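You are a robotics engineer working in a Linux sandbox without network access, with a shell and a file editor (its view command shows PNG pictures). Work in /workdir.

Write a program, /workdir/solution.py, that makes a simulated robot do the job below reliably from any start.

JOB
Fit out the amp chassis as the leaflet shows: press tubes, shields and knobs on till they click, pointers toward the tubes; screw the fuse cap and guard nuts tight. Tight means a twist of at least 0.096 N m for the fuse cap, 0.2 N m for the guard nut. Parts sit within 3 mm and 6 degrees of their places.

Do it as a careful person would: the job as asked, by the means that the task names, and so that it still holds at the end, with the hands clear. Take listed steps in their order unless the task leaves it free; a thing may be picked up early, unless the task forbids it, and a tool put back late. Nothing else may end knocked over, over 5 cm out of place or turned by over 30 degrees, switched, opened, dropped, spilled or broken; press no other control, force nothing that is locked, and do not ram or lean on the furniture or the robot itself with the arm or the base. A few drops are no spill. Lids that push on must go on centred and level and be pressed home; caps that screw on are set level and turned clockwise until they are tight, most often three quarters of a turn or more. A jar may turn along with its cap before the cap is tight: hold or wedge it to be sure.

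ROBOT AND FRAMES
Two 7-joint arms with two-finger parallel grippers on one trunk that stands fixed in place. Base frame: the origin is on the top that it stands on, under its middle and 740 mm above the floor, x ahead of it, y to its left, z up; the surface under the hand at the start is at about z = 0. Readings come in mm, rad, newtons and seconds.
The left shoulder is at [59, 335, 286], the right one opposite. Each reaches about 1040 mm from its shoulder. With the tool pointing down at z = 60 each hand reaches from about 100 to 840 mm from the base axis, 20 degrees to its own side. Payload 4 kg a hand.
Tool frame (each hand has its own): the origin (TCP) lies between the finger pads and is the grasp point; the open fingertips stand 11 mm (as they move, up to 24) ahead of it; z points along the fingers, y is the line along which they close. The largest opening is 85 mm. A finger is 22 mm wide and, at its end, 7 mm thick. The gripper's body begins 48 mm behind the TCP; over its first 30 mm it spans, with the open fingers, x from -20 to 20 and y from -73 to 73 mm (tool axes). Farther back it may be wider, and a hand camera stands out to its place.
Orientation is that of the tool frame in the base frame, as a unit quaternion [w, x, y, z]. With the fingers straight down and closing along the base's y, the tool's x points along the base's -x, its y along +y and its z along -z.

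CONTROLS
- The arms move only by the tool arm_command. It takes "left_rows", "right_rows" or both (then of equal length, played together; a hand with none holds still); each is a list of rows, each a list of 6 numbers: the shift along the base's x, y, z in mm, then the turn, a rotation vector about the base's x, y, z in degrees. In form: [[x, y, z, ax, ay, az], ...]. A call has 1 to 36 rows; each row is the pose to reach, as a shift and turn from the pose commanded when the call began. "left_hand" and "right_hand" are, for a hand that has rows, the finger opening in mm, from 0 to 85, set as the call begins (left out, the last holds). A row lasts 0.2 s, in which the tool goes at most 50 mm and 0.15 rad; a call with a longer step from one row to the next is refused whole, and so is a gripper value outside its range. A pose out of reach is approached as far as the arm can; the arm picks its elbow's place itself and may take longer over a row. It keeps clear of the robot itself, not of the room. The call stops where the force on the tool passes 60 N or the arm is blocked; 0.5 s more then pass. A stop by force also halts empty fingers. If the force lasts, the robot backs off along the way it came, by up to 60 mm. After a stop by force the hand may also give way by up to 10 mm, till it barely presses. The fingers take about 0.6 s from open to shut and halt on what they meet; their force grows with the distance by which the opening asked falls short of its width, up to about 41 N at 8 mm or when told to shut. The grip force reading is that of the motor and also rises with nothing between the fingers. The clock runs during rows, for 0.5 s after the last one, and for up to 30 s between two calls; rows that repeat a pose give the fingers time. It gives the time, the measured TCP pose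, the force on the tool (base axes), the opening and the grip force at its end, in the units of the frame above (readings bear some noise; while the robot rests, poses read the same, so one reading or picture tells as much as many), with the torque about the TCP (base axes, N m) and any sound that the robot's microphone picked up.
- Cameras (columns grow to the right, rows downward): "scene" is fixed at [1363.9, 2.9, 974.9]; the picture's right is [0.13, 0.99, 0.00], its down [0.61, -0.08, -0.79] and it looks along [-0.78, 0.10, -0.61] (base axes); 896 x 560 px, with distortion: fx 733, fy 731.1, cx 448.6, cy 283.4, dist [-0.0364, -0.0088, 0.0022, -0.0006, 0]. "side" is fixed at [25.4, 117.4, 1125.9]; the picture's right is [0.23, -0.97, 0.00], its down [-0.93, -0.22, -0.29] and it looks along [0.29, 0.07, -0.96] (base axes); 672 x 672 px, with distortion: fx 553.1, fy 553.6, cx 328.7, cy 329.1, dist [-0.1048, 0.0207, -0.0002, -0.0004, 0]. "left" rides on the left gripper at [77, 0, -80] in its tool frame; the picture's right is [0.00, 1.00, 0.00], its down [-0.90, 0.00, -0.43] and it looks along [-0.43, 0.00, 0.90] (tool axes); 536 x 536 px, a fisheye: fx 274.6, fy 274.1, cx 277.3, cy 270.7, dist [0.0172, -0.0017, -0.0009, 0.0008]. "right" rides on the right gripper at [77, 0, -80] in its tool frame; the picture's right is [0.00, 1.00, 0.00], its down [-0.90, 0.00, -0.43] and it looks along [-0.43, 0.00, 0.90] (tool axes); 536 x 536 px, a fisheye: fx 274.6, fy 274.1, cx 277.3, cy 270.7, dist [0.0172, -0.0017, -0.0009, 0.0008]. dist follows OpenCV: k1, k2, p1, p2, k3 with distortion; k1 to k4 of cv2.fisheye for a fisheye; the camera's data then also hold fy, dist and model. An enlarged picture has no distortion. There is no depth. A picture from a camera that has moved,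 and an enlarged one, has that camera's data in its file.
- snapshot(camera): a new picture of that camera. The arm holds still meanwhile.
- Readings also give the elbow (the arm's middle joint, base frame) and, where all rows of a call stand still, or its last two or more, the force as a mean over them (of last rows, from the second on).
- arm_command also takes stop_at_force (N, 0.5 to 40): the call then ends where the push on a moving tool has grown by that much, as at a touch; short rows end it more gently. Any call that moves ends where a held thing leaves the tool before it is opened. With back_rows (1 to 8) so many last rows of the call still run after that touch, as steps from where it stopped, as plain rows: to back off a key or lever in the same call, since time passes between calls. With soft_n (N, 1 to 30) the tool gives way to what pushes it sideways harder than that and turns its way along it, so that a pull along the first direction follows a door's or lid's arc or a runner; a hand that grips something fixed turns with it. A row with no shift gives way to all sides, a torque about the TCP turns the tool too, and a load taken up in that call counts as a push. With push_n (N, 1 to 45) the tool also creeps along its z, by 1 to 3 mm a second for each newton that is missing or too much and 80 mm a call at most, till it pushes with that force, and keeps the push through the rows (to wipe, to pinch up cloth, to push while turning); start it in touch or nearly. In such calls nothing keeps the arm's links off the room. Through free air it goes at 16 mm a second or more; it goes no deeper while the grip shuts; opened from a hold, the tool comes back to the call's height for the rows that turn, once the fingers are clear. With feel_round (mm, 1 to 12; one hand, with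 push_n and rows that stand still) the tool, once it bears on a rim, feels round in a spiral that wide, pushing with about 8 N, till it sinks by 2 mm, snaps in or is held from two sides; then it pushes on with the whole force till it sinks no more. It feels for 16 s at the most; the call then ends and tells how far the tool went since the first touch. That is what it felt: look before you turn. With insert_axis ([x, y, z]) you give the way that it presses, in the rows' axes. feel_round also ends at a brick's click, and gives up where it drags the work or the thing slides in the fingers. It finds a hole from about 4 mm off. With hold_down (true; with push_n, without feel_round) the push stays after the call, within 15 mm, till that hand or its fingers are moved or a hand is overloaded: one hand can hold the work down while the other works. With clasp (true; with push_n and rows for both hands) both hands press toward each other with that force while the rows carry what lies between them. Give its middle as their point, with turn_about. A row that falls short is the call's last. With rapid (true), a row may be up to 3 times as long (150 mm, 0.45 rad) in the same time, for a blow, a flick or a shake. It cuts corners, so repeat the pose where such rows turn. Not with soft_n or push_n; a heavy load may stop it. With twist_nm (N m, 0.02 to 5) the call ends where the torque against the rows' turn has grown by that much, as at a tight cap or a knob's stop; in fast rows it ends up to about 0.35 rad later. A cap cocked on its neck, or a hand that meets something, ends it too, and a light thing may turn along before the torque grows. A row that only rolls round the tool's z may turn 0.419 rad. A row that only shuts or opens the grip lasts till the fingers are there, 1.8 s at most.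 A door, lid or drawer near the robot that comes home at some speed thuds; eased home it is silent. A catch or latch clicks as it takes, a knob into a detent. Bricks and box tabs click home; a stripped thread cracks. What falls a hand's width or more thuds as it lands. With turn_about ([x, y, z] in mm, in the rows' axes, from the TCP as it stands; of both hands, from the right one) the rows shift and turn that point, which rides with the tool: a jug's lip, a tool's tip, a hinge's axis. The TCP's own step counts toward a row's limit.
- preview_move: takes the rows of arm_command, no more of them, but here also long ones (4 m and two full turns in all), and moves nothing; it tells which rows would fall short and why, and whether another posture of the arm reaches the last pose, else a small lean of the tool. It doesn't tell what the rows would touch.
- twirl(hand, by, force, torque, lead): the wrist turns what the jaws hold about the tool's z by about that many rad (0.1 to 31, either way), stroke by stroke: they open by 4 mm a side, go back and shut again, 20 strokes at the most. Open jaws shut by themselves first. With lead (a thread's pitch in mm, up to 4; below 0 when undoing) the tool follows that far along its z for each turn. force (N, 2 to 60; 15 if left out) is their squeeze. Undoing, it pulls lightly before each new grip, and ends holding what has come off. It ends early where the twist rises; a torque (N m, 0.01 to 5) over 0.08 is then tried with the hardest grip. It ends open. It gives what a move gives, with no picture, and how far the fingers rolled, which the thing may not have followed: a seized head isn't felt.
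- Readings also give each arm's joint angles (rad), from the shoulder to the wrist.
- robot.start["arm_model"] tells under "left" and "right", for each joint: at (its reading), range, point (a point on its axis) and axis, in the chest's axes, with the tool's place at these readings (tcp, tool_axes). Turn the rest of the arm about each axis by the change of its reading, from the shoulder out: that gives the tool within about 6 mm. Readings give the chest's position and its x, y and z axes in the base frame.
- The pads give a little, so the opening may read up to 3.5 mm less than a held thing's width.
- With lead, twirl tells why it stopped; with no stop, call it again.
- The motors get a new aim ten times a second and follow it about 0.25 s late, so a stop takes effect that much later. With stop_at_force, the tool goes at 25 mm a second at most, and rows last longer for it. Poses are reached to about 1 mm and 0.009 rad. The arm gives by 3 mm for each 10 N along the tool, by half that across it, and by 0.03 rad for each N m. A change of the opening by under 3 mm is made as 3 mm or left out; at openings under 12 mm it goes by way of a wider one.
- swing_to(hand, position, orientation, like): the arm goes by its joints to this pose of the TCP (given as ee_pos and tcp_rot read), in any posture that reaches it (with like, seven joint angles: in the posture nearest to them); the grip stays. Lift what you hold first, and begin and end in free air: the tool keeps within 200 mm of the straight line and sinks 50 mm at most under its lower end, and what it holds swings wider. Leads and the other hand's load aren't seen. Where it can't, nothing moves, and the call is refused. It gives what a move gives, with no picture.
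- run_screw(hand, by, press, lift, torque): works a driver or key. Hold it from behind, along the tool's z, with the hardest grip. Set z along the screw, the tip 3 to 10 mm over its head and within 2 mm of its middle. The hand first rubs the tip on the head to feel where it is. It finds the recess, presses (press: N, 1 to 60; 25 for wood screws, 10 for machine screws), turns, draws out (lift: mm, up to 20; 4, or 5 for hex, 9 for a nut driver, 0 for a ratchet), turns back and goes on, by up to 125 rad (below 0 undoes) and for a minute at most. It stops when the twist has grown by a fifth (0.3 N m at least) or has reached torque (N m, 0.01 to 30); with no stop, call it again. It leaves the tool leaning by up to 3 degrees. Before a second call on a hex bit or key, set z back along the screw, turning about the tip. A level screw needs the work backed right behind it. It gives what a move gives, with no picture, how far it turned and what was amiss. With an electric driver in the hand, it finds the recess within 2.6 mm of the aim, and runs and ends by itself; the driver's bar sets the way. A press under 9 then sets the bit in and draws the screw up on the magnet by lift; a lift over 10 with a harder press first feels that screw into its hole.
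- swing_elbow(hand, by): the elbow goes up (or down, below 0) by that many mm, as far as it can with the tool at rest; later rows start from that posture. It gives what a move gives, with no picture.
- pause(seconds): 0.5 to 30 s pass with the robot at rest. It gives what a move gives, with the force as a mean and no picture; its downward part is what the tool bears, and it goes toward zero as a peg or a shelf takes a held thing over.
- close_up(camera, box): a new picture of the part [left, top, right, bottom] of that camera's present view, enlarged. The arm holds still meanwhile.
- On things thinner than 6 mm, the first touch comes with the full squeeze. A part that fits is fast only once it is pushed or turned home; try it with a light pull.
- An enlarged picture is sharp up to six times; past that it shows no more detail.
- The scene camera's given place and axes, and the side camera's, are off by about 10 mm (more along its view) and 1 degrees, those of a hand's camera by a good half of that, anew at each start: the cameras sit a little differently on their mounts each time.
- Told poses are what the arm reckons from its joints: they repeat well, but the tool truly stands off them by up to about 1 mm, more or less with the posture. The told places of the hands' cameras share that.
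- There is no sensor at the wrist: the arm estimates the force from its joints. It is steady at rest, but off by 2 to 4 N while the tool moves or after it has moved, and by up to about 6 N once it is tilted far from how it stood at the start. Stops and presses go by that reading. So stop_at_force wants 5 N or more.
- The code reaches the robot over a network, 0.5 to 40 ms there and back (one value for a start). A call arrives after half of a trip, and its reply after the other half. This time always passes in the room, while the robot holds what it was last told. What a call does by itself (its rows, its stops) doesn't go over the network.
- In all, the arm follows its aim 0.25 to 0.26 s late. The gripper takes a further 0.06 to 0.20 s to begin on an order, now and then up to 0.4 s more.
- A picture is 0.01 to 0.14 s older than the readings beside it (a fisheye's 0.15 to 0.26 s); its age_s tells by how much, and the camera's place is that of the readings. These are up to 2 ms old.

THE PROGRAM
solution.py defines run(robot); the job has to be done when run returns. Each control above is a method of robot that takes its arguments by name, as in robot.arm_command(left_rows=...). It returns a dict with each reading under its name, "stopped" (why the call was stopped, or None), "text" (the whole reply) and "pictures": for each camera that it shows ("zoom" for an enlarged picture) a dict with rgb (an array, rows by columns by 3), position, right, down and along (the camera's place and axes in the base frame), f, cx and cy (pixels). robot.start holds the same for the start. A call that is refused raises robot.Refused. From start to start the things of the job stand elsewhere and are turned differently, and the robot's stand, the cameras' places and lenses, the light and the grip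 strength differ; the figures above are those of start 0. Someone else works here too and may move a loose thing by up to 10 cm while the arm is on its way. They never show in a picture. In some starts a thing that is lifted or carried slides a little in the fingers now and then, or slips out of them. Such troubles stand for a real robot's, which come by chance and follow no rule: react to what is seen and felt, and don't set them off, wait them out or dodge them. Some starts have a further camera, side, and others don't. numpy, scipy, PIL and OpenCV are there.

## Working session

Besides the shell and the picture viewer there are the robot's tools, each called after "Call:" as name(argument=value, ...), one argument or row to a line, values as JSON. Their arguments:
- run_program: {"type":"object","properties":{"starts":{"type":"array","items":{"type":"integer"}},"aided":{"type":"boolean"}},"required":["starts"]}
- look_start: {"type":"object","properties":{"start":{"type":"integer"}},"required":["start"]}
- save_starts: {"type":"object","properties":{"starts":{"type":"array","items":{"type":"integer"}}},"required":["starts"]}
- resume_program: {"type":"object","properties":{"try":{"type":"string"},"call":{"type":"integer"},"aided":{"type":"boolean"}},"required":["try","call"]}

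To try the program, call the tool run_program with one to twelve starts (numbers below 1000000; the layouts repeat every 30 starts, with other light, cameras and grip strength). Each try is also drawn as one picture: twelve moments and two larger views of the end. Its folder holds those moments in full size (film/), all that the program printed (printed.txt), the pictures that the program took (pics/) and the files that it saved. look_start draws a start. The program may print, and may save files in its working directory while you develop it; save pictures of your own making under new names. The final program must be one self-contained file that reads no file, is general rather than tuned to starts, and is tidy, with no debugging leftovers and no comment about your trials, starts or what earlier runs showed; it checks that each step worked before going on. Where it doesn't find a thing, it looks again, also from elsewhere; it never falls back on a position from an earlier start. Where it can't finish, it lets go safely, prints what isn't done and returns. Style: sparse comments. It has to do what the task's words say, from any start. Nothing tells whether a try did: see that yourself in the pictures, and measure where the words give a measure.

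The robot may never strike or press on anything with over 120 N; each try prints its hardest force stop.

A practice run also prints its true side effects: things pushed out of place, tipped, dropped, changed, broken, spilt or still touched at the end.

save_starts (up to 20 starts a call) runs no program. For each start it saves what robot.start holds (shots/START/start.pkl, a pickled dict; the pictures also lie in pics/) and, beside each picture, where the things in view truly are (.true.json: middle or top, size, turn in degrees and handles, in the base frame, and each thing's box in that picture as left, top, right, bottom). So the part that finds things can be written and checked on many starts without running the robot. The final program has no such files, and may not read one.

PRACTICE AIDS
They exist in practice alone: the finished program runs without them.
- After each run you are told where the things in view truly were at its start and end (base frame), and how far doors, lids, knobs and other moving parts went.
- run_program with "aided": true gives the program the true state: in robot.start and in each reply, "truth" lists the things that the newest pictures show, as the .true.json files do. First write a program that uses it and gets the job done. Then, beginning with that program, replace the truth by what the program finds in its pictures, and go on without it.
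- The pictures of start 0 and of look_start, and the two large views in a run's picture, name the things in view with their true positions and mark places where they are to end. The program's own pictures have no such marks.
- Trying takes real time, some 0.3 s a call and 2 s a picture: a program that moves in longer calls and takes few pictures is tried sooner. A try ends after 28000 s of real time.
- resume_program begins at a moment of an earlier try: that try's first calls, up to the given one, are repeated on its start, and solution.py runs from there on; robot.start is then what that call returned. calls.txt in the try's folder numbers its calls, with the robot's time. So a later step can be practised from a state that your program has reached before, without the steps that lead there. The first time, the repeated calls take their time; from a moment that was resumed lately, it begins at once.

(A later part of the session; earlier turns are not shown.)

Call:
run_program(
  starts=[631,632,636,642,643,644,645,646,647,648,649,657],
  aided=true,
)

```text
start 631: the program ran to its end; ended at 2538 s after 1070 calls; force stops 0; side effects: none; picture: runs/028_start631/film.png
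truly, at the start (base frame, mm): amp chassis middle [325.0, -80.0, 66.0], turned -90.0 degrees; tube guard middle [365.0, -482.0, 66.0], turned 0.0 degrees; fuse middle [395.0, -355.0, 24.0], turned -90.0 degrees; rectifier tube middle [392.0, 265.0, 62.0], turned -90.0 degrees; power tube middle [539.0, 303.0, 16.0], turned -33.0 degrees; power tube middle [392.0, 200.0, 57.0], turned -90.0 degrees; guard nut middle [496.0, -363.0, 15.0], turned -104.0 degrees; guard nut middle [515.0, -409.0, 12.0], turned -56.0 degrees; preamp tube middle [325.0, 330.0, 47.0], turned -90.0 degrees; preamp tube middle [421.0, 381.0, 10.0], turned 82.0 degrees; preamp tube middle [269.0, 146.0, 10.0], turned -104.0 degrees; tube shield middle [271.0, 336.0, 24.0], turned -19.0 degrees; tube shield middle [165.0, 271.0, 16.0], turned -19.0 degrees; tube shield middle [181.0, 205.0, 16.0], turned -87.0 degrees; fuse cap middle [444.0, -303.0, 12.0], turned -179.0 degrees; pointer knob middle [239.0, -345.0, 19.0], turned 66.0 degrees
truly, at the end (base frame, mm): amp chassis middle [325.0, -80.0, 66.0], turned -90.0 degrees; tube guard middle [383.0, -17.0, 112.0], turned 90.0 degrees; rectifier tube middle [383.0, -70.0, 107.0], turned -135.0 degrees; power tube middle [383.0, 34.0, 102.0], turned 38.0 degrees; power tube middle [383.0, -18.0, 102.0], turned -123.0 degrees; guard nut middle [383.0, 104.0, 63.0], turned -55.0 degrees; guard nut middle [383.0, -140.0, 63.0], turned 35.0 degrees; preamp tube middle [309.0, -35.0, 85.0], turned -150.0 degrees; preamp tube middle [309.0, 25.0, 85.0], turned 135.0 degrees; preamp tube middle [309.0, 85.0, 85.0], turned -74.0 degrees; tube shield middle [309.0, 25.0, 86.0], turned -38.0 degrees; tube shield middle [309.0, 85.0, 86.0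], turned 128.0 degrees; tube shield middle [309.0, -35.0, 86.0], turned -153.0 degrees; fuse cap middle [253.0, -240.0, 80.0], turned -20.0 degrees; pointer knob middle [249.0, -160.0, 69.0], turned -90.0 degrees; pointer knob middle [249.0, -30.0, 69.0], turned -89.0 degrees
All parts are fitted. 2538.0

start 632: the program ran to its end; ended at 1692 s after 717 calls; force stops 0; side effects: none; picture: runs/028_start632/film.png
truly, at the start (base frame, mm): amp chassis middle [275.0, 70.0, 66.0], turned -90.0 degrees; tube guard middle [315.0, -332.0, 66.0], turned 0.0 degrees; fuse middle [345.0, -205.0, 24.0], turned -90.0 degrees; rectifier tube middle [418.0, 345.0, 17.0], turned -5.0 degrees; power tube middle [268.0, 565.0, 26.0], turned 0.0 degrees; power tube middle [342.0, 350.0, 57.0], turned -90.0 degrees; guard nut middle [455.0, -241.0, 15.0], turned -171.0 degrees; guard nut middle [354.0, -268.0, 15.0], turned 132.0 degrees; preamp tube middle [442.0, 504.0, 10.0], turned -134.0 degrees; preamp tube middle [343.0, 528.0, 10.0], turned 84.0 degrees; preamp tube middle [408.0, 411.0, 10.0], turned -24.0 degrees; tube shield middle [21.0, 520.0, 16.0], turned 162.0 degrees; tube shield middle [37.0, 451.0, 16.0], turned 158.0 degrees; tube shield middle [183.0, 301.0, 16.0], turned -91.0 degrees; fuse cap middle [345.0, -153.0, 12.0], turned -175.0 degrees; pointer knob middle [124.0, -164.0, 11.0], turned 24.0 degrees
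truly, at the end (base frame, mm): amp chassis middle [275.0, 70.0, 66.0], turned -90.0 degrees; tube guard middle [333.0, 131.0, 112.0], turned 90.0 degrees; fuse middle [345.0, -205.0, 24.0], turned -90.0 degrees; rectifier tube middle [333.0, 80.0, 107.0], turned -77.0 degrees; power tube middle [333.0, 184.0, 102.0], turned -119.0 degrees; power tube middle [333.0, 132.0, 102.0], turned -130.0 degrees; guard nut middle [455.0, -241.0, 15.0], turned -171.0 degrees; guard nut middle [354.0, -268.0, 15.0], turned 132.0 degrees; preamp tube middle [442.0, 504.0, 10.0], turned -134.0 degrees; preamp tube middle [343.0, 528.0, 10.0], turned 84.0 degrees; preamp tube middle [408.0, 411.0, 10.0], turned -24.0 degrees; tube shield middle [21.0, 520.0, 16.0], turned 162.0 degrees; tube shield middle [37.0, 451.0, 16.0], turned 158.0 degrees; tube shield middle [183.0, 301.0, 16.0], turned -91.0 degrees; fuse cap middle [345.0, -153.0, 12.0], turned -175.0 degrees; pointer knob middle [124.0, -164.0, 11.0], turned 24.0 degrees
Not done: guard, guard nut, guard nut, preamp tube, preamp tube, preamp tube, shield, shield, shield, fuse, fuse cap, knob, knob, knob 1692.2

start 636: the program ran to its end; ended at 2374 s after 994 calls; force stops 0; side effects: none; picture: runs/028_start636/film.png
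truly, at the start (base frame, mm): amp chassis middle [325.0, -80.0, 66.0], turned -90.0 degrees; tube guard middle [365.0, -482.0, 66.0], turned 0.0 degrees; fuse middle [395.0, -355.0, 24.0], turned -90.0 degrees; rectifier tube middle [460.0, 191.0, 17.0], turned -16.0 degrees; power tube middle [460.0, 252.0, 20.0], turned -48.0 degrees; power tube middle [478.0, 311.0, 16.0], turned 90.0 degrees; guard nut middle [491.0, -330.0, 15.0], turned -59.0 degrees; guard nut middle [505.0, -426.0, 15.0], turned 13.0 degrees; preamp tube middle [333.0, 378.0, 10.0], turned 86.0 degrees; preamp tube middle [323.0, 143.0, 10.0], turned -83.0 degrees; preamp tube middle [493.0, 370.0, 10.0], turned -76.0 degrees; tube shield middle [227.0, 348.0, 24.0], turned -96.0 degrees; tube shield middle [75.0, 205.0, 16.0], turned -159.0 degrees; tube shield middle [190.0, 206.0, 16.0], turned 62.0 degrees; fuse cap middle [398.0, -391.0, 20.0], turned -3.0 degrees; pointer knob middle [181.0, -356.0, 11.0], turned 96.0 degrees
truly, at the end (base frame, mm): amp chassis middle [325.0, -80.0, 66.0], turned -90.0 degrees; tube guard middle [383.0, -17.0, 112.0], turned 90.0 degrees; rectifier tube middle [383.0, -70.0, 107.0], turned -84.0 degrees; power tube middle [383.0, 34.0, 102.0], turned 97.0 degrees; power tube middle [383.0, -18.0, 102.0], turned -22.0 degrees; guard nut middle [383.0, -140.0, 63.0], turned -50.0 degrees; guard nut middle [383.0, 104.0, 63.0], turned 62.0 degrees; preamp tube middle [309.0, -35.0, 85.0], turned -90.0 degrees; preamp tube middle [309.0, 85.0, 85.0], turned 1.0 degrees; preamp tube middle [309.0, 25.0, 85.0], turned 150.0 degrees; tube shield middle [309.0, -35.0, 86.0], turned 83.0 degrees; tube shield middle [309.0, 25.0, 86.0], turned 166.0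 degrees; tube shield middle [309.0, 85.0, 86.0], turned 60.0 degrees; fuse cap middle [253.0, -240.0, 80.0], turned 57.0 degrees; pointer knob middle [250.0, -30.0, 69.0], turned -90.0 degrees; pointer knob middle [250.0, -95.0, 69.0], turned -90.0 degrees
All parts are fitted. 2374.4

start 642: the program ran to its end; ended at 2628 s after 1084 calls; force stops 0; side effects: none; picture: runs/028_start642/film.png
truly, at the start (base frame, mm): amp chassis middle [335.0, 118.0, 66.0], turned -90.0 degrees; tube guard middle [365.0, -282.0, 66.0], turned 0.0 degrees; fuse middle [395.0, -155.0, 24.0], turned -90.0 degrees; rectifier tube middle [463.0, 530.0, 18.0], turned 7.0 degrees; power tube middle [474.0, 405.0, 16.0], turned 4.0 degrees; power tube middle [392.0, 400.0, 57.0], turned -90.0 degrees; guard nut middle [500.0, -128.0, 15.0], turned -177.0 degrees; guard nut middle [420.0, -210.0, 15.0], turned -19.0 degrees; preamp tube middle [272.0, 575.0, 10.0], turned 90.0 degrees; preamp tube middle [325.0, 465.0, 47.0], turned -90.0 degrees; preamp tube middle [287.0, 379.0, 18.0], turned -177.0 degrees; tube shield middle [146.0, 573.0, 16.0], turned -142.0 degrees; tube shield middle [163.0, 474.0, 16.0], turned -77.0 degrees; tube shield middle [240.0, 347.0, 16.0], turned -83.0 degrees; fuse cap middle [346.0, -105.0, 12.0], turned 180.0 degrees; pointer knob middle [198.0, -174.0, 11.0], turned -35.0 degrees
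truly, at the end (base frame, mm): amp chassis middle [335.0, 118.0, 66.0], turned -90.0 degrees; tube guard middle [394.0, 180.0, 112.0], turned 90.0 degrees; fuse middle [263.0, -42.0, 70.0], turned -60.0 degrees; rectifier tube middle [393.0, 128.0, 107.0], turned 151.0 degrees; power tube middle [394.0, 232.0, 102.0], turned 157.0 degrees; power tube middle [393.0, 180.0, 102.0], turned -120.0 degrees; guard nut middle [394.0, 302.0, 63.0], turned 108.0 degrees; guard nut middle [393.0, 58.0, 63.0], turned -12.0 degrees; preamp tube middle [320.0, 283.0, 85.0], turned 97.0 degrees; preamp tube middle [319.0, 163.0, 85.0], turned -150.0 degrees; preamp tube middle [320.0, 223.0, 85.0], turned -15.0 degrees; tube shield middle [320.0, 223.0, 86.0], turned 55.0 degrees; tube shield middle [319.0, 163.0, 86.0], turned -150.0 degrees; tube shield middle [320.0, 283.0, 86.0], turned -22.0 degrees; fuse cap middle [263.0, -42.0, 80.0], turned -12.0 degrees; pointer knob middle [260.0, 168.0, 69.0], turned -90.0 degrees
All parts are fitted. 2627.7

start 643: the program ran to its end; ended at 2908 s after 1190 calls; force stops 0; side effects: none; picture: runs/028_start643/film.png
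truly, at the start (base frame, mm): amp chassis middle [279.0, -31.0, 66.0], turned -90.0 degrees; tube guard middle [420.0, -441.0, 63.0], turned -2.0 degrees; fuse middle [345.0, -305.0, 24.0], turned -90.0 degrees; rectifier tube middle [335.0, 316.0, 62.0], turned -89.0 degrees; power tube middle [369.0, 430.0, 16.0], turned 87.0 degrees; power tube middle [336.0, 251.0, 57.0], turned -89.0 degrees; guard nut middle [243.0, -431.0, 15.0], turned -169.0 degrees; guard nut middle [443.0, -305.0, 15.0], turned -42.0 degrees; preamp tube middle [213.0, 420.0, 18.0], turned -7.0 degrees; preamp tube middle [487.0, 310.0, 10.0], turned 159.0 degrees; preamp tube middle [267.0, 193.0, 10.0], turned -83.0 degrees; tube shield middle [170.0, 370.0, 24.0], turned 63.0 degrees; tube shield middle [173.0, 305.0, 24.0], turned 72.0 degrees; tube shield middle [185.0, 244.0, 24.0], turned 31.0 degrees; fuse cap middle [379.0, -381.0, 20.0], turned 167.0 degrees; pointer knob middle [127.0, -269.0, 11.0], turned -112.0 degrees
truly, at the end (base frame, mm): amp chassis middle [279.0, -31.0, 66.0], turned -90.0 degrees; tube guard middle [339.0, 30.0, 112.0], turned 90.0 degrees; fuse middle [206.0, -191.0, 70.0], turned -121.0 degrees; rectifier tube middle [337.0, -22.0, 107.0], turned -80.0 degrees; power tube middle [338.0, 82.0, 102.0], turned 121.0 degrees; power tube middle [338.0, 30.0, 102.0], turned -120.0 degrees; guard nut middle [338.0, 152.0, 63.0], turned 149.0 degrees; guard nut middle [337.0, -92.0, 63.0], turned -29.0 degrees; preamp tube middle [264.0, 74.0, 85.0], turned 122.0 degrees; preamp tube middle [264.0, 14.0, 85.0], turned -45.0 degrees; preamp tube middle [264.0, 134.0, 85.0], turned 31.0 degrees; tube shield middle [264.0, 14.0, 86.0], turned -158.0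 degrees; tube shield middle [264.0, 74.0, 86.0], turned 156.0 degrees; tube shield middle [264.0, 134.0, 86.0], turned 171.0 degrees; fuse cap middle [206.0, -191.0, 80.0], turned -119.0 degrees; pointer knob middle [204.0, 19.0, 69.0], turned -90.0 degrees
All parts are fitted. 2907.8

start 644: the program ran to its end; ended at 2252 s after 946 calls; force stops 0; side effects: none; picture: runs/028_start644/film.png
truly, at the start (base frame, mm): amp chassis middle [344.0, -71.0, 66.0], turned -90.0 degrees; tube guard middle [342.0, -477.0, 66.0], turned -3.0 degrees; fuse middle [395.0, -355.0, 24.0], turned -90.0 degrees; rectifier tube middle [392.0, 265.0, 62.0], turned -90.0 degrees; power tube middle [493.0, 375.0, 16.0], turned -101.0 degrees; power tube middle [472.0, 296.0, 16.0], turned 11.0 degrees; guard nut middle [460.0, -355.0, 15.0], turned -90.0 degrees; guard nut middle [521.0, -401.0, 8.0], turned 162.0 degrees; preamp tube middle [325.0, 330.0, 47.0], turned -90.0 degrees; preamp tube middle [325.0, 265.0, 47.0], turned -90.0 degrees; preamp tube middle [494.0, 208.0, 10.0], turned -174.0 degrees; tube shield middle [276.0, 290.0, 24.0], turned 5.0 degrees; tube shield middle [159.0, 216.0, 16.0], turned -162.0 degrees; tube shield middle [255.0, 187.0, 24.0], turned -104.0 degrees; fuse cap middle [432.0, -394.0, 20.0], turned 84.0 degrees; pointer knob middle [264.0, -329.0, 19.0], turned 19.0 degrees
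truly, at the end (base frame, mm): amp chassis middle [344.0, -71.0, 66.0], turned -90.0 degrees; tube guard middle [402.0, -8.0, 112.0], turned 90.0 degrees; fuse middle [271.0, -231.0, 70.0], turned -60.0 degrees; rectifier tube middle [402.0, -61.0, 107.0], turned 179.0 degrees; power tube middle [402.0, -9.0, 102.0], turned -142.0 degrees; power tube middle [402.0, 43.0, 102.0], turned 157.0 degrees; guard nut middle [402.0, 113.0, 63.0], turned -75.0 degrees; guard nut middle [402.0, -131.0, 63.0], turned -135.0 degrees; preamp tube middle [328.0, -25.0, 85.0], turned -150.0 degrees; preamp tube middle [328.0, 35.0, 85.0], turned -120.0 degrees; preamp tube middle [328.0, 95.0, 85.0], turned 120.0 degrees; tube shield middle [328.0, 95.0, 86.0], turned 31.0 degrees; tube shield middle [328.0, 35.0, 86.0], turned 165.0 degrees; tube shield middle [328.0, -25.0, 86.0], turned 26.0 degrees; fuse cap middle [271.0, -230.0, 80.0], turned 114.0 degrees; pointer knob middle [268.0, -150.0, 69.0], turned -89.0 degrees
All parts are fitted. 2251.7

start 645: the program ran to its end; ended at 1662 s after 734 calls; force stops 0; side effects: none; picture: runs/028_start645/film.png
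truly, at the start (base frame, mm): amp chassis middle [271.0, 14.0, 66.0], turned -93.0 degrees; tube guard middle [405.0, -392.0, 63.0], turned -2.0 degrees; fuse middle [345.0, -255.0, 24.0], turned -90.0 degrees; rectifier tube middle [489.0, 419.0, 17.0], turned -169.0 degrees; power tube middle [406.0, 480.0, 16.0], turned 68.0 degrees; power tube middle [340.0, 298.0, 57.0], turned -91.0 degrees; guard nut middle [351.0, -326.0, 15.0], turned -93.0 degrees; guard nut middle [431.0, -331.0, 15.0], turned -143.0 degrees; preamp tube middle [413.0, 265.0, 10.0], turned 158.0 degrees; preamp tube middle [279.0, 483.0, 10.0], turned 91.0 degrees; preamp tube middle [200.0, 478.0, 10.0], turned -89.0 degrees; tube shield middle [95.0, 448.0, 16.0], turned -119.0 degrees; tube shield middle [180.0, 382.0, 24.0], turned 2.0 degrees; tube shield middle [191.0, 284.0, 24.0], turned -51.0 degrees; fuse cap middle [447.0, -278.0, 20.0], turned -91.0 degrees; pointer knob middle [183.0, -238.0, 19.0], turned 159.0 degrees
truly, at the end (base frame, mm): amp chassis middle [271.0, 14.0, 66.0], turned -93.0 degrees; tube guard middle [333.0, 74.0, 112.0], turned 87.0 degrees; fuse middle [345.0, -255.0, 24.0], turned -90.0 degrees; rectifier tube middle [330.0, 21.0, 107.0], turned 29.0 degrees; power tube middle [334.0, 125.0, 102.0], turned 34.0 degrees; power tube middle [332.0, 73.0, 102.0], turned -124.0 degrees; guard nut middle [449.0, 434.0, 7.0], turned 140.0 degrees; guard nut middle [337.0, 195.0, 69.0], turned -152.0 degrees; preamp tube middle [413.0, 265.0, 10.0], turned 158.0 degrees; preamp tube middle [279.0, 483.0, 10.0], turned 91.0 degrees; preamp tube middle [200.0, 478.0, 10.0], turned -89.0 degrees; tube shield middle [95.0, 448.0, 16.0], turned -119.0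 degrees; tube shield middle [180.0, 382.0, 24.0], turned 2.0 degrees; tube shield middle [191.0, 284.0, 24.0], turned -51.0 degrees; fuse cap middle [447.0, -278.0, 20.0], turned -91.0 degrees; pointer knob middle [183.0, -238.0, 19.0], turned 159.0 degrees
Not done: guard nut, guard nut, preamp tube, preamp tube, preamp tube, shield, shield, shield, fuse, fuse cap, knob, knob, knob 1662.3

start 646: the program ran to its end; ended at 2419 s after 1020 calls; force stops 0; side effects: none; picture: runs/028_start646/film.png
truly, at the start (base frame, mm): amp chassis middle [325.0, 120.0, 66.0], turned -90.0 degrees; tube guard middle [365.0, -282.0, 66.0], turned 0.0 degrees; fuse middle [395.0, -155.0, 24.0], turned -90.0 degrees; rectifier tube middle [392.0, 465.0, 62.0], turned -90.0 degrees; power tube middle [477.0, 549.0, 16.0], turned 1.0 degrees; power tube middle [392.0, 400.0, 57.0], turned -90.0 degrees; guard nut middle [340.0, -116.0, 10.0], turned 117.0 degrees; guard nut middle [449.0, -206.0, 15.0], turned -7.0 degrees; preamp tube middle [345.0, 582.0, 10.0], turned 94.0 degrees; preamp tube middle [319.0, 342.0, 10.0], turned -91.0 degrees; preamp tube middle [495.0, 468.0, 10.0], turned -163.0 degrees; tube shield middle [82.0, 565.0, 16.0], turned -167.0 degrees; tube shield middle [151.0, 457.0, 16.0], turned 32.0 degrees; tube shield middle [255.0, 400.0, 39.0], turned -90.0 degrees; fuse cap middle [506.0, -146.0, 20.0], turned -74.0 degrees; pointer knob middle [181.0, -188.0, 11.0], turned 0.0 degrees
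truly, at the end (base frame, mm): amp chassis middle [325.0, 120.0, 66.0], turned -90.0 degrees; tube guard middle [384.0, 181.0, 112.0], turned 90.0 degrees; fuse middle [253.0, -40.0, 70.0], turned -61.0 degrees; rectifier tube middle [383.0, 130.0, 107.0], turned -120.0 degrees; power tube middle [383.0, 234.0, 102.0], turned -133.0 degrees; power tube middle [383.0, 182.0, 102.0], turned -119.0 degrees; guard nut middle [383.0, 60.0, 63.0], turned -139.0 degrees; guard nut middle [383.0, 304.0, 63.0], turned 5.0 degrees; preamp tube middle [309.0, 285.0, 85.0], turned 157.0 degrees; preamp tube middle [309.0, 165.0, 85.0], turned -30.0 degrees; preamp tube middle [309.0, 225.0, 85.0], turned 157.0 degrees; tube shield middle [309.0, 285.0, 86.0], turned 60.0 degrees; tube shield middle [309.0, 225.0, 86.0], turned -105.0 degrees; tube shield middle [309.0, 165.0, 86.0], turned -180.0 degrees; fuse cap middle [253.0, -40.0, 80.0], turned -44.0 degrees; pointer knob middle [250.0, 170.0, 69.0], turned -90.0 degrees
All parts are fitted. 2419.3

start 647: the program ran to its end; ended at 2397 s after 1066 calls; force stops 0; side effects: none; picture: runs/028_start647/film.png
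truly, at the start (base frame, mm): amp chassis middle [346.0, -80.0, 66.0], turned -95.0 degrees; tube guard middle [365.0, -482.0, 66.0], turned 0.0 degrees; fuse middle [395.0, -355.0, 24.0], turned -90.0 degrees; rectifier tube middle [394.0, 260.0, 62.0], turned -89.0 degrees; power tube middle [516.0, 360.0, 19.0], turned -179.0 degrees; power tube middle [396.0, 195.0, 57.0], turned -89.0 degrees; guard nut middle [428.0, -358.0, 15.0], turned 1.0 degrees; guard nut middle [523.0, -404.0, 12.0], turned 88.0 degrees; preamp tube middle [351.0, 370.0, 10.0], turned 93.0 degrees; preamp tube middle [520.0, 181.0, 10.0], turned -11.0 degrees; preamp tube middle [329.0, 194.0, 47.0], turned -89.0 degrees; tube shield middle [224.0, 354.0, 24.0], turned 159.0 degrees; tube shield middle [114.0, 220.0, 16.0], turned 138.0 degrees; tube shield middle [271.0, 212.0, 24.0], turned 5.0 degrees; fuse cap middle [516.0, -325.0, 16.0], turned 40.0 degrees; pointer knob middle [283.0, -418.0, 19.0], turned 128.0 degrees
truly, at the end (base frame, mm): amp chassis middle [345.0, -80.0, 66.0], turned -95.0 degrees; tube guard middle [409.0, -24.0, 112.0], turned 84.0 degrees; rectifier tube middle [404.0, -76.0, 107.0], turned -78.0 degrees; power tube middle [414.0, 28.0, 102.0], turned 3.0 degrees; power tube middle [409.0, -24.0, 102.0], turned -109.0 degrees; guard nut middle [420.0, 98.0, 63.0], turned 52.0 degrees; guard nut middle [398.0, -145.0, 63.0], turned 89.0 degrees; preamp tube middle [345.0, 86.0, 85.0], turned 98.0 degrees; preamp tube middle [339.0, 26.0, 85.0], turned 151.0 degrees; preamp tube middle [334.0, -34.0, 85.0], turned -109.0 degrees; tube shield middle [334.0, -34.0, 86.0], turned 169.0 degrees; tube shield middle [345.0, 86.0, 86.0], turned 63.0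 degrees; tube shield middle [339.0, 26.0, 86.0], turned -133.0 degrees; fuse cap middle [259.0, -233.0, 80.0], turned -85.0 degrees; pointer knob middle [269.0, -88.0, 69.0], turned -95.0 degrees; pointer knob middle [275.0, -23.0, 69.0], turned -93.0 degrees
All parts are fitted. 2396.7

start 648: the program ran to its end; ended at 3335 s after 1373 calls; force stops 0; side effects: none; picture: runs/028_start648/film.png
truly, at the start (base frame, mm): amp chassis middle [275.0, 70.0, 66.0], turned -90.0 degrees; tube guard middle [315.0, -332.0, 66.0], turned 0.0 degrees; fuse middle [345.0, -205.0, 24.0], turned -90.0 degrees; rectifier tube middle [417.0, 340.0, 17.0], turned -25.0 degrees; power tube middle [346.0, 411.0, 57.0], turned -167.0 degrees; power tube middle [345.0, 473.0, 57.0], turned -114.0 degrees; guard nut middle [378.0, -199.0, 15.0], turned 24.0 degrees; guard nut middle [410.0, -262.0, 15.0], turned -90.0 degrees; preamp tube middle [348.0, 525.0, 10.0], turned -91.0 degrees; preamp tube middle [245.0, 533.0, 10.0], turned 88.0 degrees; preamp tube middle [223.0, 292.0, 10.0], turned -94.0 degrees; tube shield middle [231.0, 444.0, 24.0], turned -6.0 degrees; tube shield middle [164.0, 431.0, 23.0], turned 163.0 degrees; tube shield middle [176.0, 374.0, 24.0], turned -16.0 degrees; fuse cap middle [345.0, -262.0, 20.0], turned -90.0 degrees; pointer knob middle [258.0, -156.0, 13.0], turned -167.0 degrees
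truly, at the end (base frame, mm): amp chassis middle [275.0, 70.0, 66.0], turned -90.0 degrees; tube guard middle [332.0, 133.0, 112.0], turned 90.0 degrees; rectifier tube middle [333.0, 80.0, 107.0], turned -58.0 degrees; power tube middle [333.0, 132.0, 102.0], turned 148.0 degrees; power tube middle [333.0, 184.0, 102.0], turned -144.0 degrees; guard nut middle [333.0, 10.0, 63.0], turned -31.0 degrees; guard nut middle [333.0, 254.0, 63.0], turned -58.0 degrees; preamp tube middle [259.0, 175.0, 85.0], turned -150.0 degrees; preamp tube middle [259.0, 235.0, 85.0], turned 53.0 degrees; preamp tube middle [259.0, 115.0, 85.0], turned -126.0 degrees; tube shield middle [259.0, 235.0, 86.0], turned 77.0 degrees; tube shield middle [259.0, 175.0, 86.0], turned -118.0 degrees; tube shield middle [259.0, 115.0, 86.0], turned 53.0 degrees; fuse cap middle [203.0, -90.0, 80.0], turned -45.0 degrees; pointer knob middle [200.0, 120.0, 69.0], turned -90.0 degrees; pointer knob middle [199.0, -10.0, 69.0], turned -90.0 degrees
All parts are fitted. 3335.2

start 649: the program ran to its end; ended at 2922 s after 1188 calls; force stops 0; side effects: none; picture: runs/028_start649/film.png
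truly, at the start (base frame, mm): amp chassis middle [275.0, -30.0, 66.0], turned -90.0 degrees; tube guard middle [315.0, -432.0, 66.0], turned 0.0 degrees; fuse middle [345.0, -305.0, 24.0], turned -90.0 degrees; rectifier tube middle [342.0, 315.0, 62.0], turned -90.0 degrees; power tube middle [478.0, 323.0, 16.0], turned 177.0 degrees; power tube middle [380.0, 196.0, 16.0], turned -85.0 degrees; guard nut middle [450.0, -280.0, 15.0], turned 176.0 degrees; guard nut middle [299.0, -266.0, 9.0], turned -7.0 degrees; preamp tube middle [275.0, 380.0, 47.0], turned -90.0 degrees; preamp tube middle [278.0, 432.0, 10.0], turned 89.0 degrees; preamp tube middle [275.0, 197.0, 10.0], turned -90.0 degrees; tube shield middle [181.0, 368.0, 24.0], turned 72.0 degrees; tube shield middle [221.0, 302.0, 24.0], turned -15.0 degrees; tube shield middle [130.0, 248.0, 16.0], turned -7.0 degrees; fuse cap middle [439.0, -343.0, 20.0], turned 120.0 degrees; pointer knob middle [184.0, -290.0, 19.0], turned -122.0 degrees
truly, at the end (base frame, mm): amp chassis middle [275.0, -30.0, 66.0], turned -90.0 degrees; tube guard middle [333.0, 32.0, 112.0], turned 90.0 degrees; rectifier tube middle [333.0, -20.0, 107.0], turned -136.0 degrees; power tube middle [333.0, 84.0, 102.0], turned 0.0 degrees; power tube middle [333.0, 32.0, 102.0], turned -128.0 degrees; guard nut middle [333.0, 154.0, 63.0], turned -146.0 degrees; guard nut middle [333.0, -90.0, 63.0], turned 128.0 degrees; preamp tube middle [259.0, 15.0, 85.0], turned -165.0 degrees; preamp tube middle [259.0, 135.0, 85.0], turned 30.0 degrees; preamp tube middle [259.0, 75.0, 85.0], turned 105.0 degrees; tube shield middle [259.0, 135.0, 86.0], turned 7.0 degrees; tube shield middle [259.0, 75.0, 86.0], turned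 163.0 degrees; tube shield middle [259.0, 15.0, 86.0], turned -149.0 degrees; fuse cap middle [203.0, -190.0, 80.0], turned 104.0 degrees; pointer knob middle [200.0, 20.0, 69.0], turned -90.0 degrees; pointer knob middle [199.0, -110.0, 69.0], turned -89.0 degrees
All parts are fitted. 2921.9

start 657: the program ran to its end; ended at 3394 s after 1367 calls; force stops 0; side effects: none; picture: runs/028_start657/film.png
truly, at the start (base frame, mm): amp chassis middle [332.0, -93.0, 66.0], turned 88.0 degrees; tube guard middle [375.0, -495.0, 66.0], turned 1.0 degrees; fuse middle [403.0, -368.0, 24.0], turned -89.0 degrees; rectifier tube middle [472.0, 231.0, 20.0], turned 94.0 degrees; power tube middle [437.0, 381.0, 26.0], turned -129.0 degrees; power tube middle [482.0, 294.0, 16.0], turned -15.0 degrees; guard nut middle [468.0, -367.0, 15.0], turned -89.0 degrees; guard nut middle [395.0, -441.0, 15.0], turned -98.0 degrees; preamp tube middle [396.0, 383.0, 10.0], turned 88.0 degrees; preamp tube middle [433.0, 144.0, 10.0], turned -51.0 degrees; preamp tube middle [347.0, 135.0, 10.0], turned -64.0 degrees; tube shield middle [159.0, 307.0, 16.0], turned 39.0 degrees; tube shield middle [192.0, 250.0, 20.0], turned -124.0 degrees; tube shield middle [272.0, 182.0, 24.0], turned 169.0 degrees; fuse cap middle [545.0, -424.0, 12.0], turned -95.0 degrees; pointer knob middle [172.0, -327.0, 11.0], turned -138.0 degrees
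truly, at the end (base frame, mm): amp chassis middle [332.0, -94.0, 66.0], turned 88.0 degrees; tube guard middle [272.0, -153.0, 112.0], turned 88.0 degrees; fuse middle [408.0, 64.0, 70.0], turned 14.0 degrees; rectifier tube middle [274.0, -102.0, 107.0], turned -77.0 degrees; power tube middle [273.0, -154.0, 102.0], turned 47.0 degrees; power tube middle [271.0, -206.0, 102.0], turned -129.0 degrees; guard nut middle [270.0, -276.0, 63.0], turned -95.0 degrees; guard nut middle [276.0, -32.0, 63.0], turned -45.0 degrees; preamp tube middle [346.0, -199.0, 85.0], turned 74.0 degrees; preamp tube middle [347.0, -139.0, 85.0], turned 25.0 degrees; preamp tube middle [344.0, -259.0, 85.0], turned -151.0 degrees; tube shield middle [344.0, -259.0, 86.0], turned 82.0 degrees; tube shield middle [346.0, -199.0, 86.0], turned 7.0 degrees; tube shield middle [347.0, -139.0, 86.0], turned 49.0 degrees; fuse cap middle [409.0, 64.0, 80.0], turned -33.0 degrees; pointer knob middle [408.0, -81.0, 69.0], turned 89.0 degrees
All parts are fitted. 3393.7
```

```bash
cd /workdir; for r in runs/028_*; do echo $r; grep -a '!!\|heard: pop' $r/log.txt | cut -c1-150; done
```

```text
runs/028_start631
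618 1508 !! the shield slipped out of the fingers
645 1578 !! the fingers missed the shield
1004 2400 !! the knob slipped out of the fingers
1065 2538 !! All parts are fitted.
runs/028_start632
207 464 !! the guard does not go into its seat
344 788 !! no guard is to be found
465 1083 !! no guard is to be found
589 1370 !! no guard is to be found
713 1674 !! no guard is to be found
715 1692 !! Not done: guard, guard nut, guard nut, preamp tube, preamp tube, preamp tube, shield, shield, shield, fuse, fuse cap, knob, knob, knob
runs/028_start636
987 2374 !! All parts are fitted.
runs/028_start642
686 1692 !! the fingers missed the shield
1082 2628 !! All parts are fitted.
runs/028_start643
882 2209 !! the fuse cap slipped out of the fingers
1178 2908 !! All parts are fitted.
runs/028_start644
944 2252 !! All parts are fitted.
runs/028_start645
304 665 !! the left arm does not get there
314 688 !! the left arm does not get there
367 825 !! the guard nut does not go into its seat
410 924 !! the guard nut had to be moved
450 1019 !! the guard nut does not go into its seat
497 1127 !! the guard nut does not go into its seat
547 1241 !! the guard nut does not go into its seat
586 1326 !! the guard nut had to be moved
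626 1420 !! the guard nut does not go into its seat
672 1523 !! the guard nut does not go into its seat
721 1632 !! the guard nut does not go into its seat
733 1662 !! Not done: guard nut, guard nut, preamp tube, preamp tube, preamp tube, shield, shield, shield, fuse, fuse cap, knob, knob, knob
runs/028_start646
1015 2419 !! All parts are fitted.
runs/028_start647
498 1168 !! the fingers missed the preamp tube
909 2107 !! the fingers missed the knob
1062 2397 !! All parts are fitted.
runs/028_start648
473 1197 !! the preamp tube is not where it was
507 1277 !! the fingers missed the preamp tube
653 1634 !! the fingers missed the preamp tube
676 1685 !! the fingers missed the preamp tube
705 1754 !! the fingers missed the preamp tube
734 1826 !! the preamp tube had to be moved
985 2412 !! the shield is not where it was
1356 3335 !! All parts are fitted.
runs/028_start649
105 238 !! the fingers missed the power tube
805 1977 !! the shield is not where it was
1181 2922 !! All parts are fitted.
runs/028_start657
477 1213 !! the fingers missed the preamp tube
1197 2984 !! the fingers missed the knob
1356 3394 !! All parts are fitted.
```

```bash
cd /workdir; cat dev/lg.sh; W=230 dev/lg.sh 028_start632 170 260
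```

```text
#!/bin/bash
# lg.sh run [from to]: events only, or calls in a range
f=$(ls -d /workdir/runs/$1*/ | head -1)log.txt
if [ -z "$2" ]; then grep -E "==|!!|Error|REFUSED" $f | cut -c1-${W:-130}; else awk -v a=$2 -v b=$3 '$1>=a && $1<=b' $f | grep -v "  pic" | sed -E 's/stopped in row ([0-9]+) \((left|right) hand\): (.{28})[^|]*/STOP\1 \3 /; s/ +/ /g; s/through //; s/arm_c //' | cut -c1-${W:-200}; fi
170 362 l insert sink [324.9 73.8 133.9] d [0.1 0.5 4.4] F [-1.1 2.6 -0.8] Mz-0.01 w35.9 STOP3 the force on the tool change | [333.1 82.1 109.4] t0.1 err[1.1 2.1 1.4] dt-0.9 
171 363 l install press [325. 73.7 133.7] d [ 0.1 -0.1 2. ] F [-1.7 2.5 4.8] Mz0.00 w35.9 | [333.2 82.1 109.2] t0.2 err[1.2 2.1 1.2] dt-0.8 
172 364 l install press [325.1 73.7 133.6] d [ 0.2 -0.1 4.1] F [-1.8 2.4 8.9] Mz0.03 w35.9 | [333.3 82.1 109.1] t0.4 err[0.3 2.1 1.1] dt-0.6 
173 365 l install press [325.3 73.9 133.4] d [0.4 0.1 6.1] F [-2.3 2.5 13.7] Mz0.06 w35.9 | [333.6 82.4 109. ] t0.5 err[0.6 2.4 1. ] dt-0.5 
174 366 l install press [325.7 73.8 132.2] d [0.8 0. 7.1] F [-2.3 3. 15.4] Mz0.04 w35.9 heard: snap | [334. 82.3 107.8] t0.6 err[1. 2.3 0.8] dt0.6 
175 367 l install press [325.7 73.8 132.2] d [0.8 0. 0. ] F [ 1. 2.7 -1.3] Mz0.04 w35.9 | [333.9 82.3 107.7] t0.5 err[0.9 2.3 0.7] dt0.5 
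175 367 == release lean0 tilt46
176 368 l let_go grip [324.8 73.4 131.9] d [-0.1 -0.4 -0.3] F [-1.2 1.8 -1.9] Mz-0.13 w45.2 
177 370 l let_go let_go [295. 43.1 174.7] d [ 0. -0.5 0.2] F [ 0.6 2.3 -0.6] Mz-0.10 w45.2 
178 370 == install guard (58, 62)
179 373 swing l look make_way [473.4 57.7 411.7] d [0.5 0.4 0. ] F [-0.2 0.6 -0.6] Mz-0.19 w45.2 
180 376 swing l look make_way [571.3 -36.5 358.4] d [ 0.1 -0.1 0.6] F [-0.7 2.2 1.6] Mz-0.11 w45.2 
181 379 swing l look make_way [748.4 -33.4 454.7] d [ 0.3 0.7 -0.4] F [2.6 0.4 1.2] Mz-0.42 w45.2 
182 381 swing l look make_way [663. 11.9 321.9] d [ 0.3 0.9 -0.3] F [1.8 0.2 2.9] Mz-0.13 w45.2 
183 384 swing l look make_way [785.1 414. 457.5] d [-0. 0.7 -0.4] F [1.1 2.3 0.1] Mz-0.26 w45.2 
184 386 swing l look make_way [569. 777.1 471.7] d [-0.3 0.1 0.5] F [-1.6 -0.1 0.1] Mz-0.07 w45.2 
185 390 swing l look make_way [130.9 687.4 402.7] d [-0.5 -0.2 -0.2] F [0.2 0.7 0.7] Mz0.03 w45.2 
186 400 swing r circle look [ 321. -392.5 262. ] d [-0. 0.1 0.1] F [0.4 0.6 0.4] Mz-0.15 w85.1 
188 402 swing r circle look [ 294.8 -389.7 262. ] d [-0.3 0.2 0.1] F [-0.6 -0.2 0.8] Mz0.04 w85.1 
190 407 swing r circle look [ 375.3 -317.3 262.2] d [-0.4 0.1 0.3] F [ 0.3 2. -0.3] Mz0.00 w85.1 
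191 407 == closer guard [ 314.5 -330.4 65. ] -> [ 316. -330.2 66.7] t0.1 err[1. 1.8 0.7] dt0.1 dyaw0.1 s0.52
191 407 == pick right slant0 w46 open60 tilt0 cost2.6 hold [ 0. 0. 117.8]
192 410 r pick grip [ 375.2 -317.4 262.2] d [-0.5 -0. 0.3] F [ 0.4 2.2 -0.3] Mz0.01 w60.4 
193 417 swing r install pick [ 316.2 -330.2 186.8] d [-0. -0.2 -0.2] F [-0.2 1.1 1.9] Mz0.11 w60.4 
195 418 r install pick [ 316. -330.5 172.3] d [ 0.1 -0.1 0.3] F [-0.2 0.6 -0.2] Mz0.19 w60.4 
196 421 r install pick [ 315.8 -330.9 127.1] d [-0. -0.5 0.1] F [-0.1 0.7 1.2] Mz0.19 w60.4 
197 422 r pick grip [ 315.9 -330.9 127.1] d [ 0.1 -0.5 0.1] F [0.2 1. 1.3] Mz0.17 w46.4 
198 426 r install pick [ 316. -330.4 197.1] d [0.2 0. 0.1] F [ 0.7 1.7 -1.6] Mz-0.23 w46.4 | [ 315.8 -330.5 136.7] t0.2 err[0.8 1.5 1.7] dt0.2 dyaw0.2 
199 428 swing r insert bring [ 316. -331.8 328.6] d [0.3 0.1 0.7] F [ 0.3 2. -2. ] Mz-0.39 w46.4 | [ 315.8 -331.9 268.2] t0.2 err[0.8 1.1 1.2] dt0.2 dyaw0.1 
200 431 swing r insert bring [332.8 134. 292.1] d [-0.1 0.3 -0.8] F [ 0.2 1.2 -0.8] Mz0.15 w46.4 | [332.8 133.9 231.7] t0.1 err[-0.2 0.9 7.7] dt0.1 dyaw0.1 
202 439 r insert sink [333.2 133.7 179.9] d [ 0.3 0. 10.5] F [ 1.6 0.7 -2.1] Mz0.01 w46.4 STOP33 the force on the tool change | [333.2 133.6 119.5] t0.1 err[0.2 1.6 7.5] dt0.1 dyaw0.1 
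203 440 r insert sink [333.4 134. 179.9] d [ 0.5 0.3 10.5] F [ 2.5 1.4 -1. ] Mz-0.06 w46.4 STOP3 the force on the tool change | [333.3 133.9 119.5] t0.1 err[0.3 0.9 7.5] dt0.1 dyaw0.1 
204 457 r install insert [333.5 132.4 179. ] d [ 0.1 -1.6 -0.9] F [-0.1 1.4 7.7] Mz-0.28 w46.4 | [333.6 132.7 118.6] t0.4 err[-0.4 1.7 6.6] dt0.4 dyaw0.9 
204 457 TEXT ["right joints allow a turn about the tool's z of: [4.363, -3.142]", 'the right tool went since the first touch: [0.4, -1.7, -0.7]']
205 458 r insert sink [333.2 132.3 179. ] d [-0.3 -0.1 9.6] F [ 0.8 2.3 -0.9] Mz-0.09 w46.4 STOP3 the force on the tool change | [333.3 132.6 118.6] t0.4 err[0.3 1.6 6.6] dt0.4 dyaw0.9 
206 459 r insert sink [333. 132.2 179.2] d [-0.5 -0.2 9.8] F [ 0.7 1.7 -1.8] Mz-0.01 w46.4 STOP4 the force on the tool change | [332.9 132.5 118.8] t0.4 err[-0.1 1.5 6.8] dt0.4 dyaw1.1 
207 464 r install insert [333. 132.6 292.7] d [ 0.1 -1.1 -0.2] F [ 1.7 2.3 -2.7] Mz-0.33 w46.4 | [332.6 132.4 232.3] t0.4 err[0.6 1.4 7.3] dt0.4 dyaw1.2 
207 464 !! the guard does not go into its seat
208 466 r carry_out recover [333. 133. 322.8] d [ 0.1 -0.7 -0.1] F [-1.7 0.6 -2. ] Mz-0.36 w46.4 | [332.6 132.8 262.4] t0.4 err[0.6 1.8 7.4] dt0.4 dyaw1.2 
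209 472 r recover sink [332.7 133.8 196.4] d [ -0.2 0.1 135.8] F [-0.1 2.4 -1.5] Mz0.03 w46.4 STOP18 the force on the tool change | [332.3 133.1 136. ] t0.6 err[0.3 1.1 7. ] dt-0.4 dyaw0.2 
210 474 r recover sink [332.7 133.5 179.1] d [ -0.2 -0.2 118.5] F [ 0.7 2. -0.6] Mz0.10 w46.4 STOP7 the force on the tool change | [332.3 133.2 118.7] t0.4 err[0.3 1.2 6.7] dt0.4 dyaw0.2 
210 474 == release lean0 tilt0
211 475 r let_go grip [332.8 133.6 179.3] d [0.1 0.1 0.2] F [1.3 1.4 1.3] Mz0.16 w55.7 
212 477 r let_go let_go [332.9 133.3 239.1] d [-0.1 -0.5 0. ] F [ 0. 1.4 -0.4] Mz-0.12 w55.7 
213 477 == install guard (58, 62)
213 477 == check [275.1 71.5]
214 482 swing r look make_way [ 509.6 -407.9 330. ] d [-0.1 -0. 0.2] F [-0.2 1.4 0.1] Mz-0.04 w55.7 
215 486 swing r look make_way [ 131.5 -687.6 403.3] d [-0.6 -0.2 0.4] F [ 0.2 1.2 -0.9] Mz-0.10 w55.7 
216 489 swing l circle look [382.2 446.8 332.6] d [ 0.3 -0.9 -0.5] F [-0.9 0.9 -0.3] Mz-0.06 w45.2 
217 492 swing l circle look [296.1 133.7 266.1] d [-0.3 0.1 -0.1] F [ 0.6 0.2 -0.3] Mz-0.02 w45.2 
219 496 swing l circle look [501.2 -97.1 430. ] d [-0.5 -0. 0.3] F [ 4.6 -0.5 2.2] Mz-0.51 w45.2 
220 500 swing l circle look [368.3 141.7 266.2] d [-0.2 0.6 -0. ] F [-0.3 -0.9 1.7] Mz0.07 w45.2 
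222 502 swing l circle look [368.3 126.1 266.1] d [-0.2 0.1 -0.1] F [0. 0. 1.] Mz-0.05 w45.2 
224 510 swing l circle look [296.1 133.8 266.1] d [-0.3 0.2 -0.1] F [-0.6 -0.5 0.3] Mz0.08 w45.2 
225 510 == checked [275.1 71.5]
226 513 swing l circle look [269.7 132.8 315.7] d [-0. -0.3 0.2] F [-1.5 1. 0.6] Mz-0.16 w45.2 
228 514 swing l circle look [269.9 132.8 315.3] d [ 0.1 -0.3 -0.2] F [-1.6 0.9 0.7] Mz-0.15 w45.2 
230 519 swing l circle look [339.1 71.2 315.6] d [0.2 0.3 0.1] F [-0.7 -0.4 2. ] Mz0.04 w45.2 
232 523 swing l circle look [393.6 145.9 315.2] d [ 0. -0.3 -0.3] F [-0.4 -0.9 0.5] Mz-0.04 w45.2 
233 523 == closer guard [332.3 133.2 118.7] -> None
234 525 swing l circle look [336.3 58.3 260.8] d [-0. -0.1 -0.5] F [ 0.6 -1.5 1. ] Mz0.03 w45.2 
236 529 swing l circle look [255.7 11.5 261.3] d [-0.1 -0.4 -0. ] F [-0.2 -0.1 -0.2] Mz0.05 w45.2 
238 533 swing l circle look [212.7 71.8 261.4] d [0.2 0.4 0.1] F [-0.8 1.3 1.6] Mz-0.12 w45.2 
240 544 swing l circle look [281.4 133.7 261.5] d [-0.2 0. 0.2] F [-0.2 -0.9 1.7] Mz-0.02 w45.2 
242 548 swing l sweep look [104.5 195.8 290. ] d [ 0.5 0.2 -0.1] F [-0.3 0.9 0. ] Mz-0.06 w45.2 
244 555 swing l sweep look [419.8 53.6 274.6] d [-0.2 -0.3 -0.5] F [-0.3 -0.4 1.7] Mz0.05 w45.2 
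246 558 swing l sweep look [381.4 347.1 274.5] d [-0.3 0.6 -0.6] F [ 0.1 -1.9 1.9] Mz-0.03 w45.2 
248 560 swing l sweep look [538.4 449.4 274.8] d [ 0.1 0.9 -0.3] F [-0.1 -0.3 1.1] Mz0.02 w45.2 
250 563 swing l sweep look [386.6 706.9 274.9] d [-0.1 0.5 -0.2] F [0.6 0. 1.1] Mz-0.09 w45.2 
252 566 swing l sweep look [ 99.4 658.9 275.1] d [-0.3 -0.2 0. ] F [0.7 0.8 0.1] Mz-0.16 w45.2 
254 568 swing l sweep look [ 25.5 486.7 275.3] d [-0.1 -0.4 0.2] F [0.8 1. 1.1] Mz-0.07 w45.2 
256 573 swing l sweep look [286.1 338.4 290.5] d [0.2 0.2 0.4] F [ 0. -1.6 0.6] Mz-0.05 w45.2 
258 580 swing l sweep look [ 97.9 201.3 275. ] d [ 0.1 0.1 -0.1] F [-1.3 0.7 1.6] Mz-0.06 w45.2 
260 582 swing l sweep look [172.8 186.6 274.7] d [ 0.2 -0.3 -0.4] F [-0.2 0.5 1.3] Mz0.04 w45.2 
```

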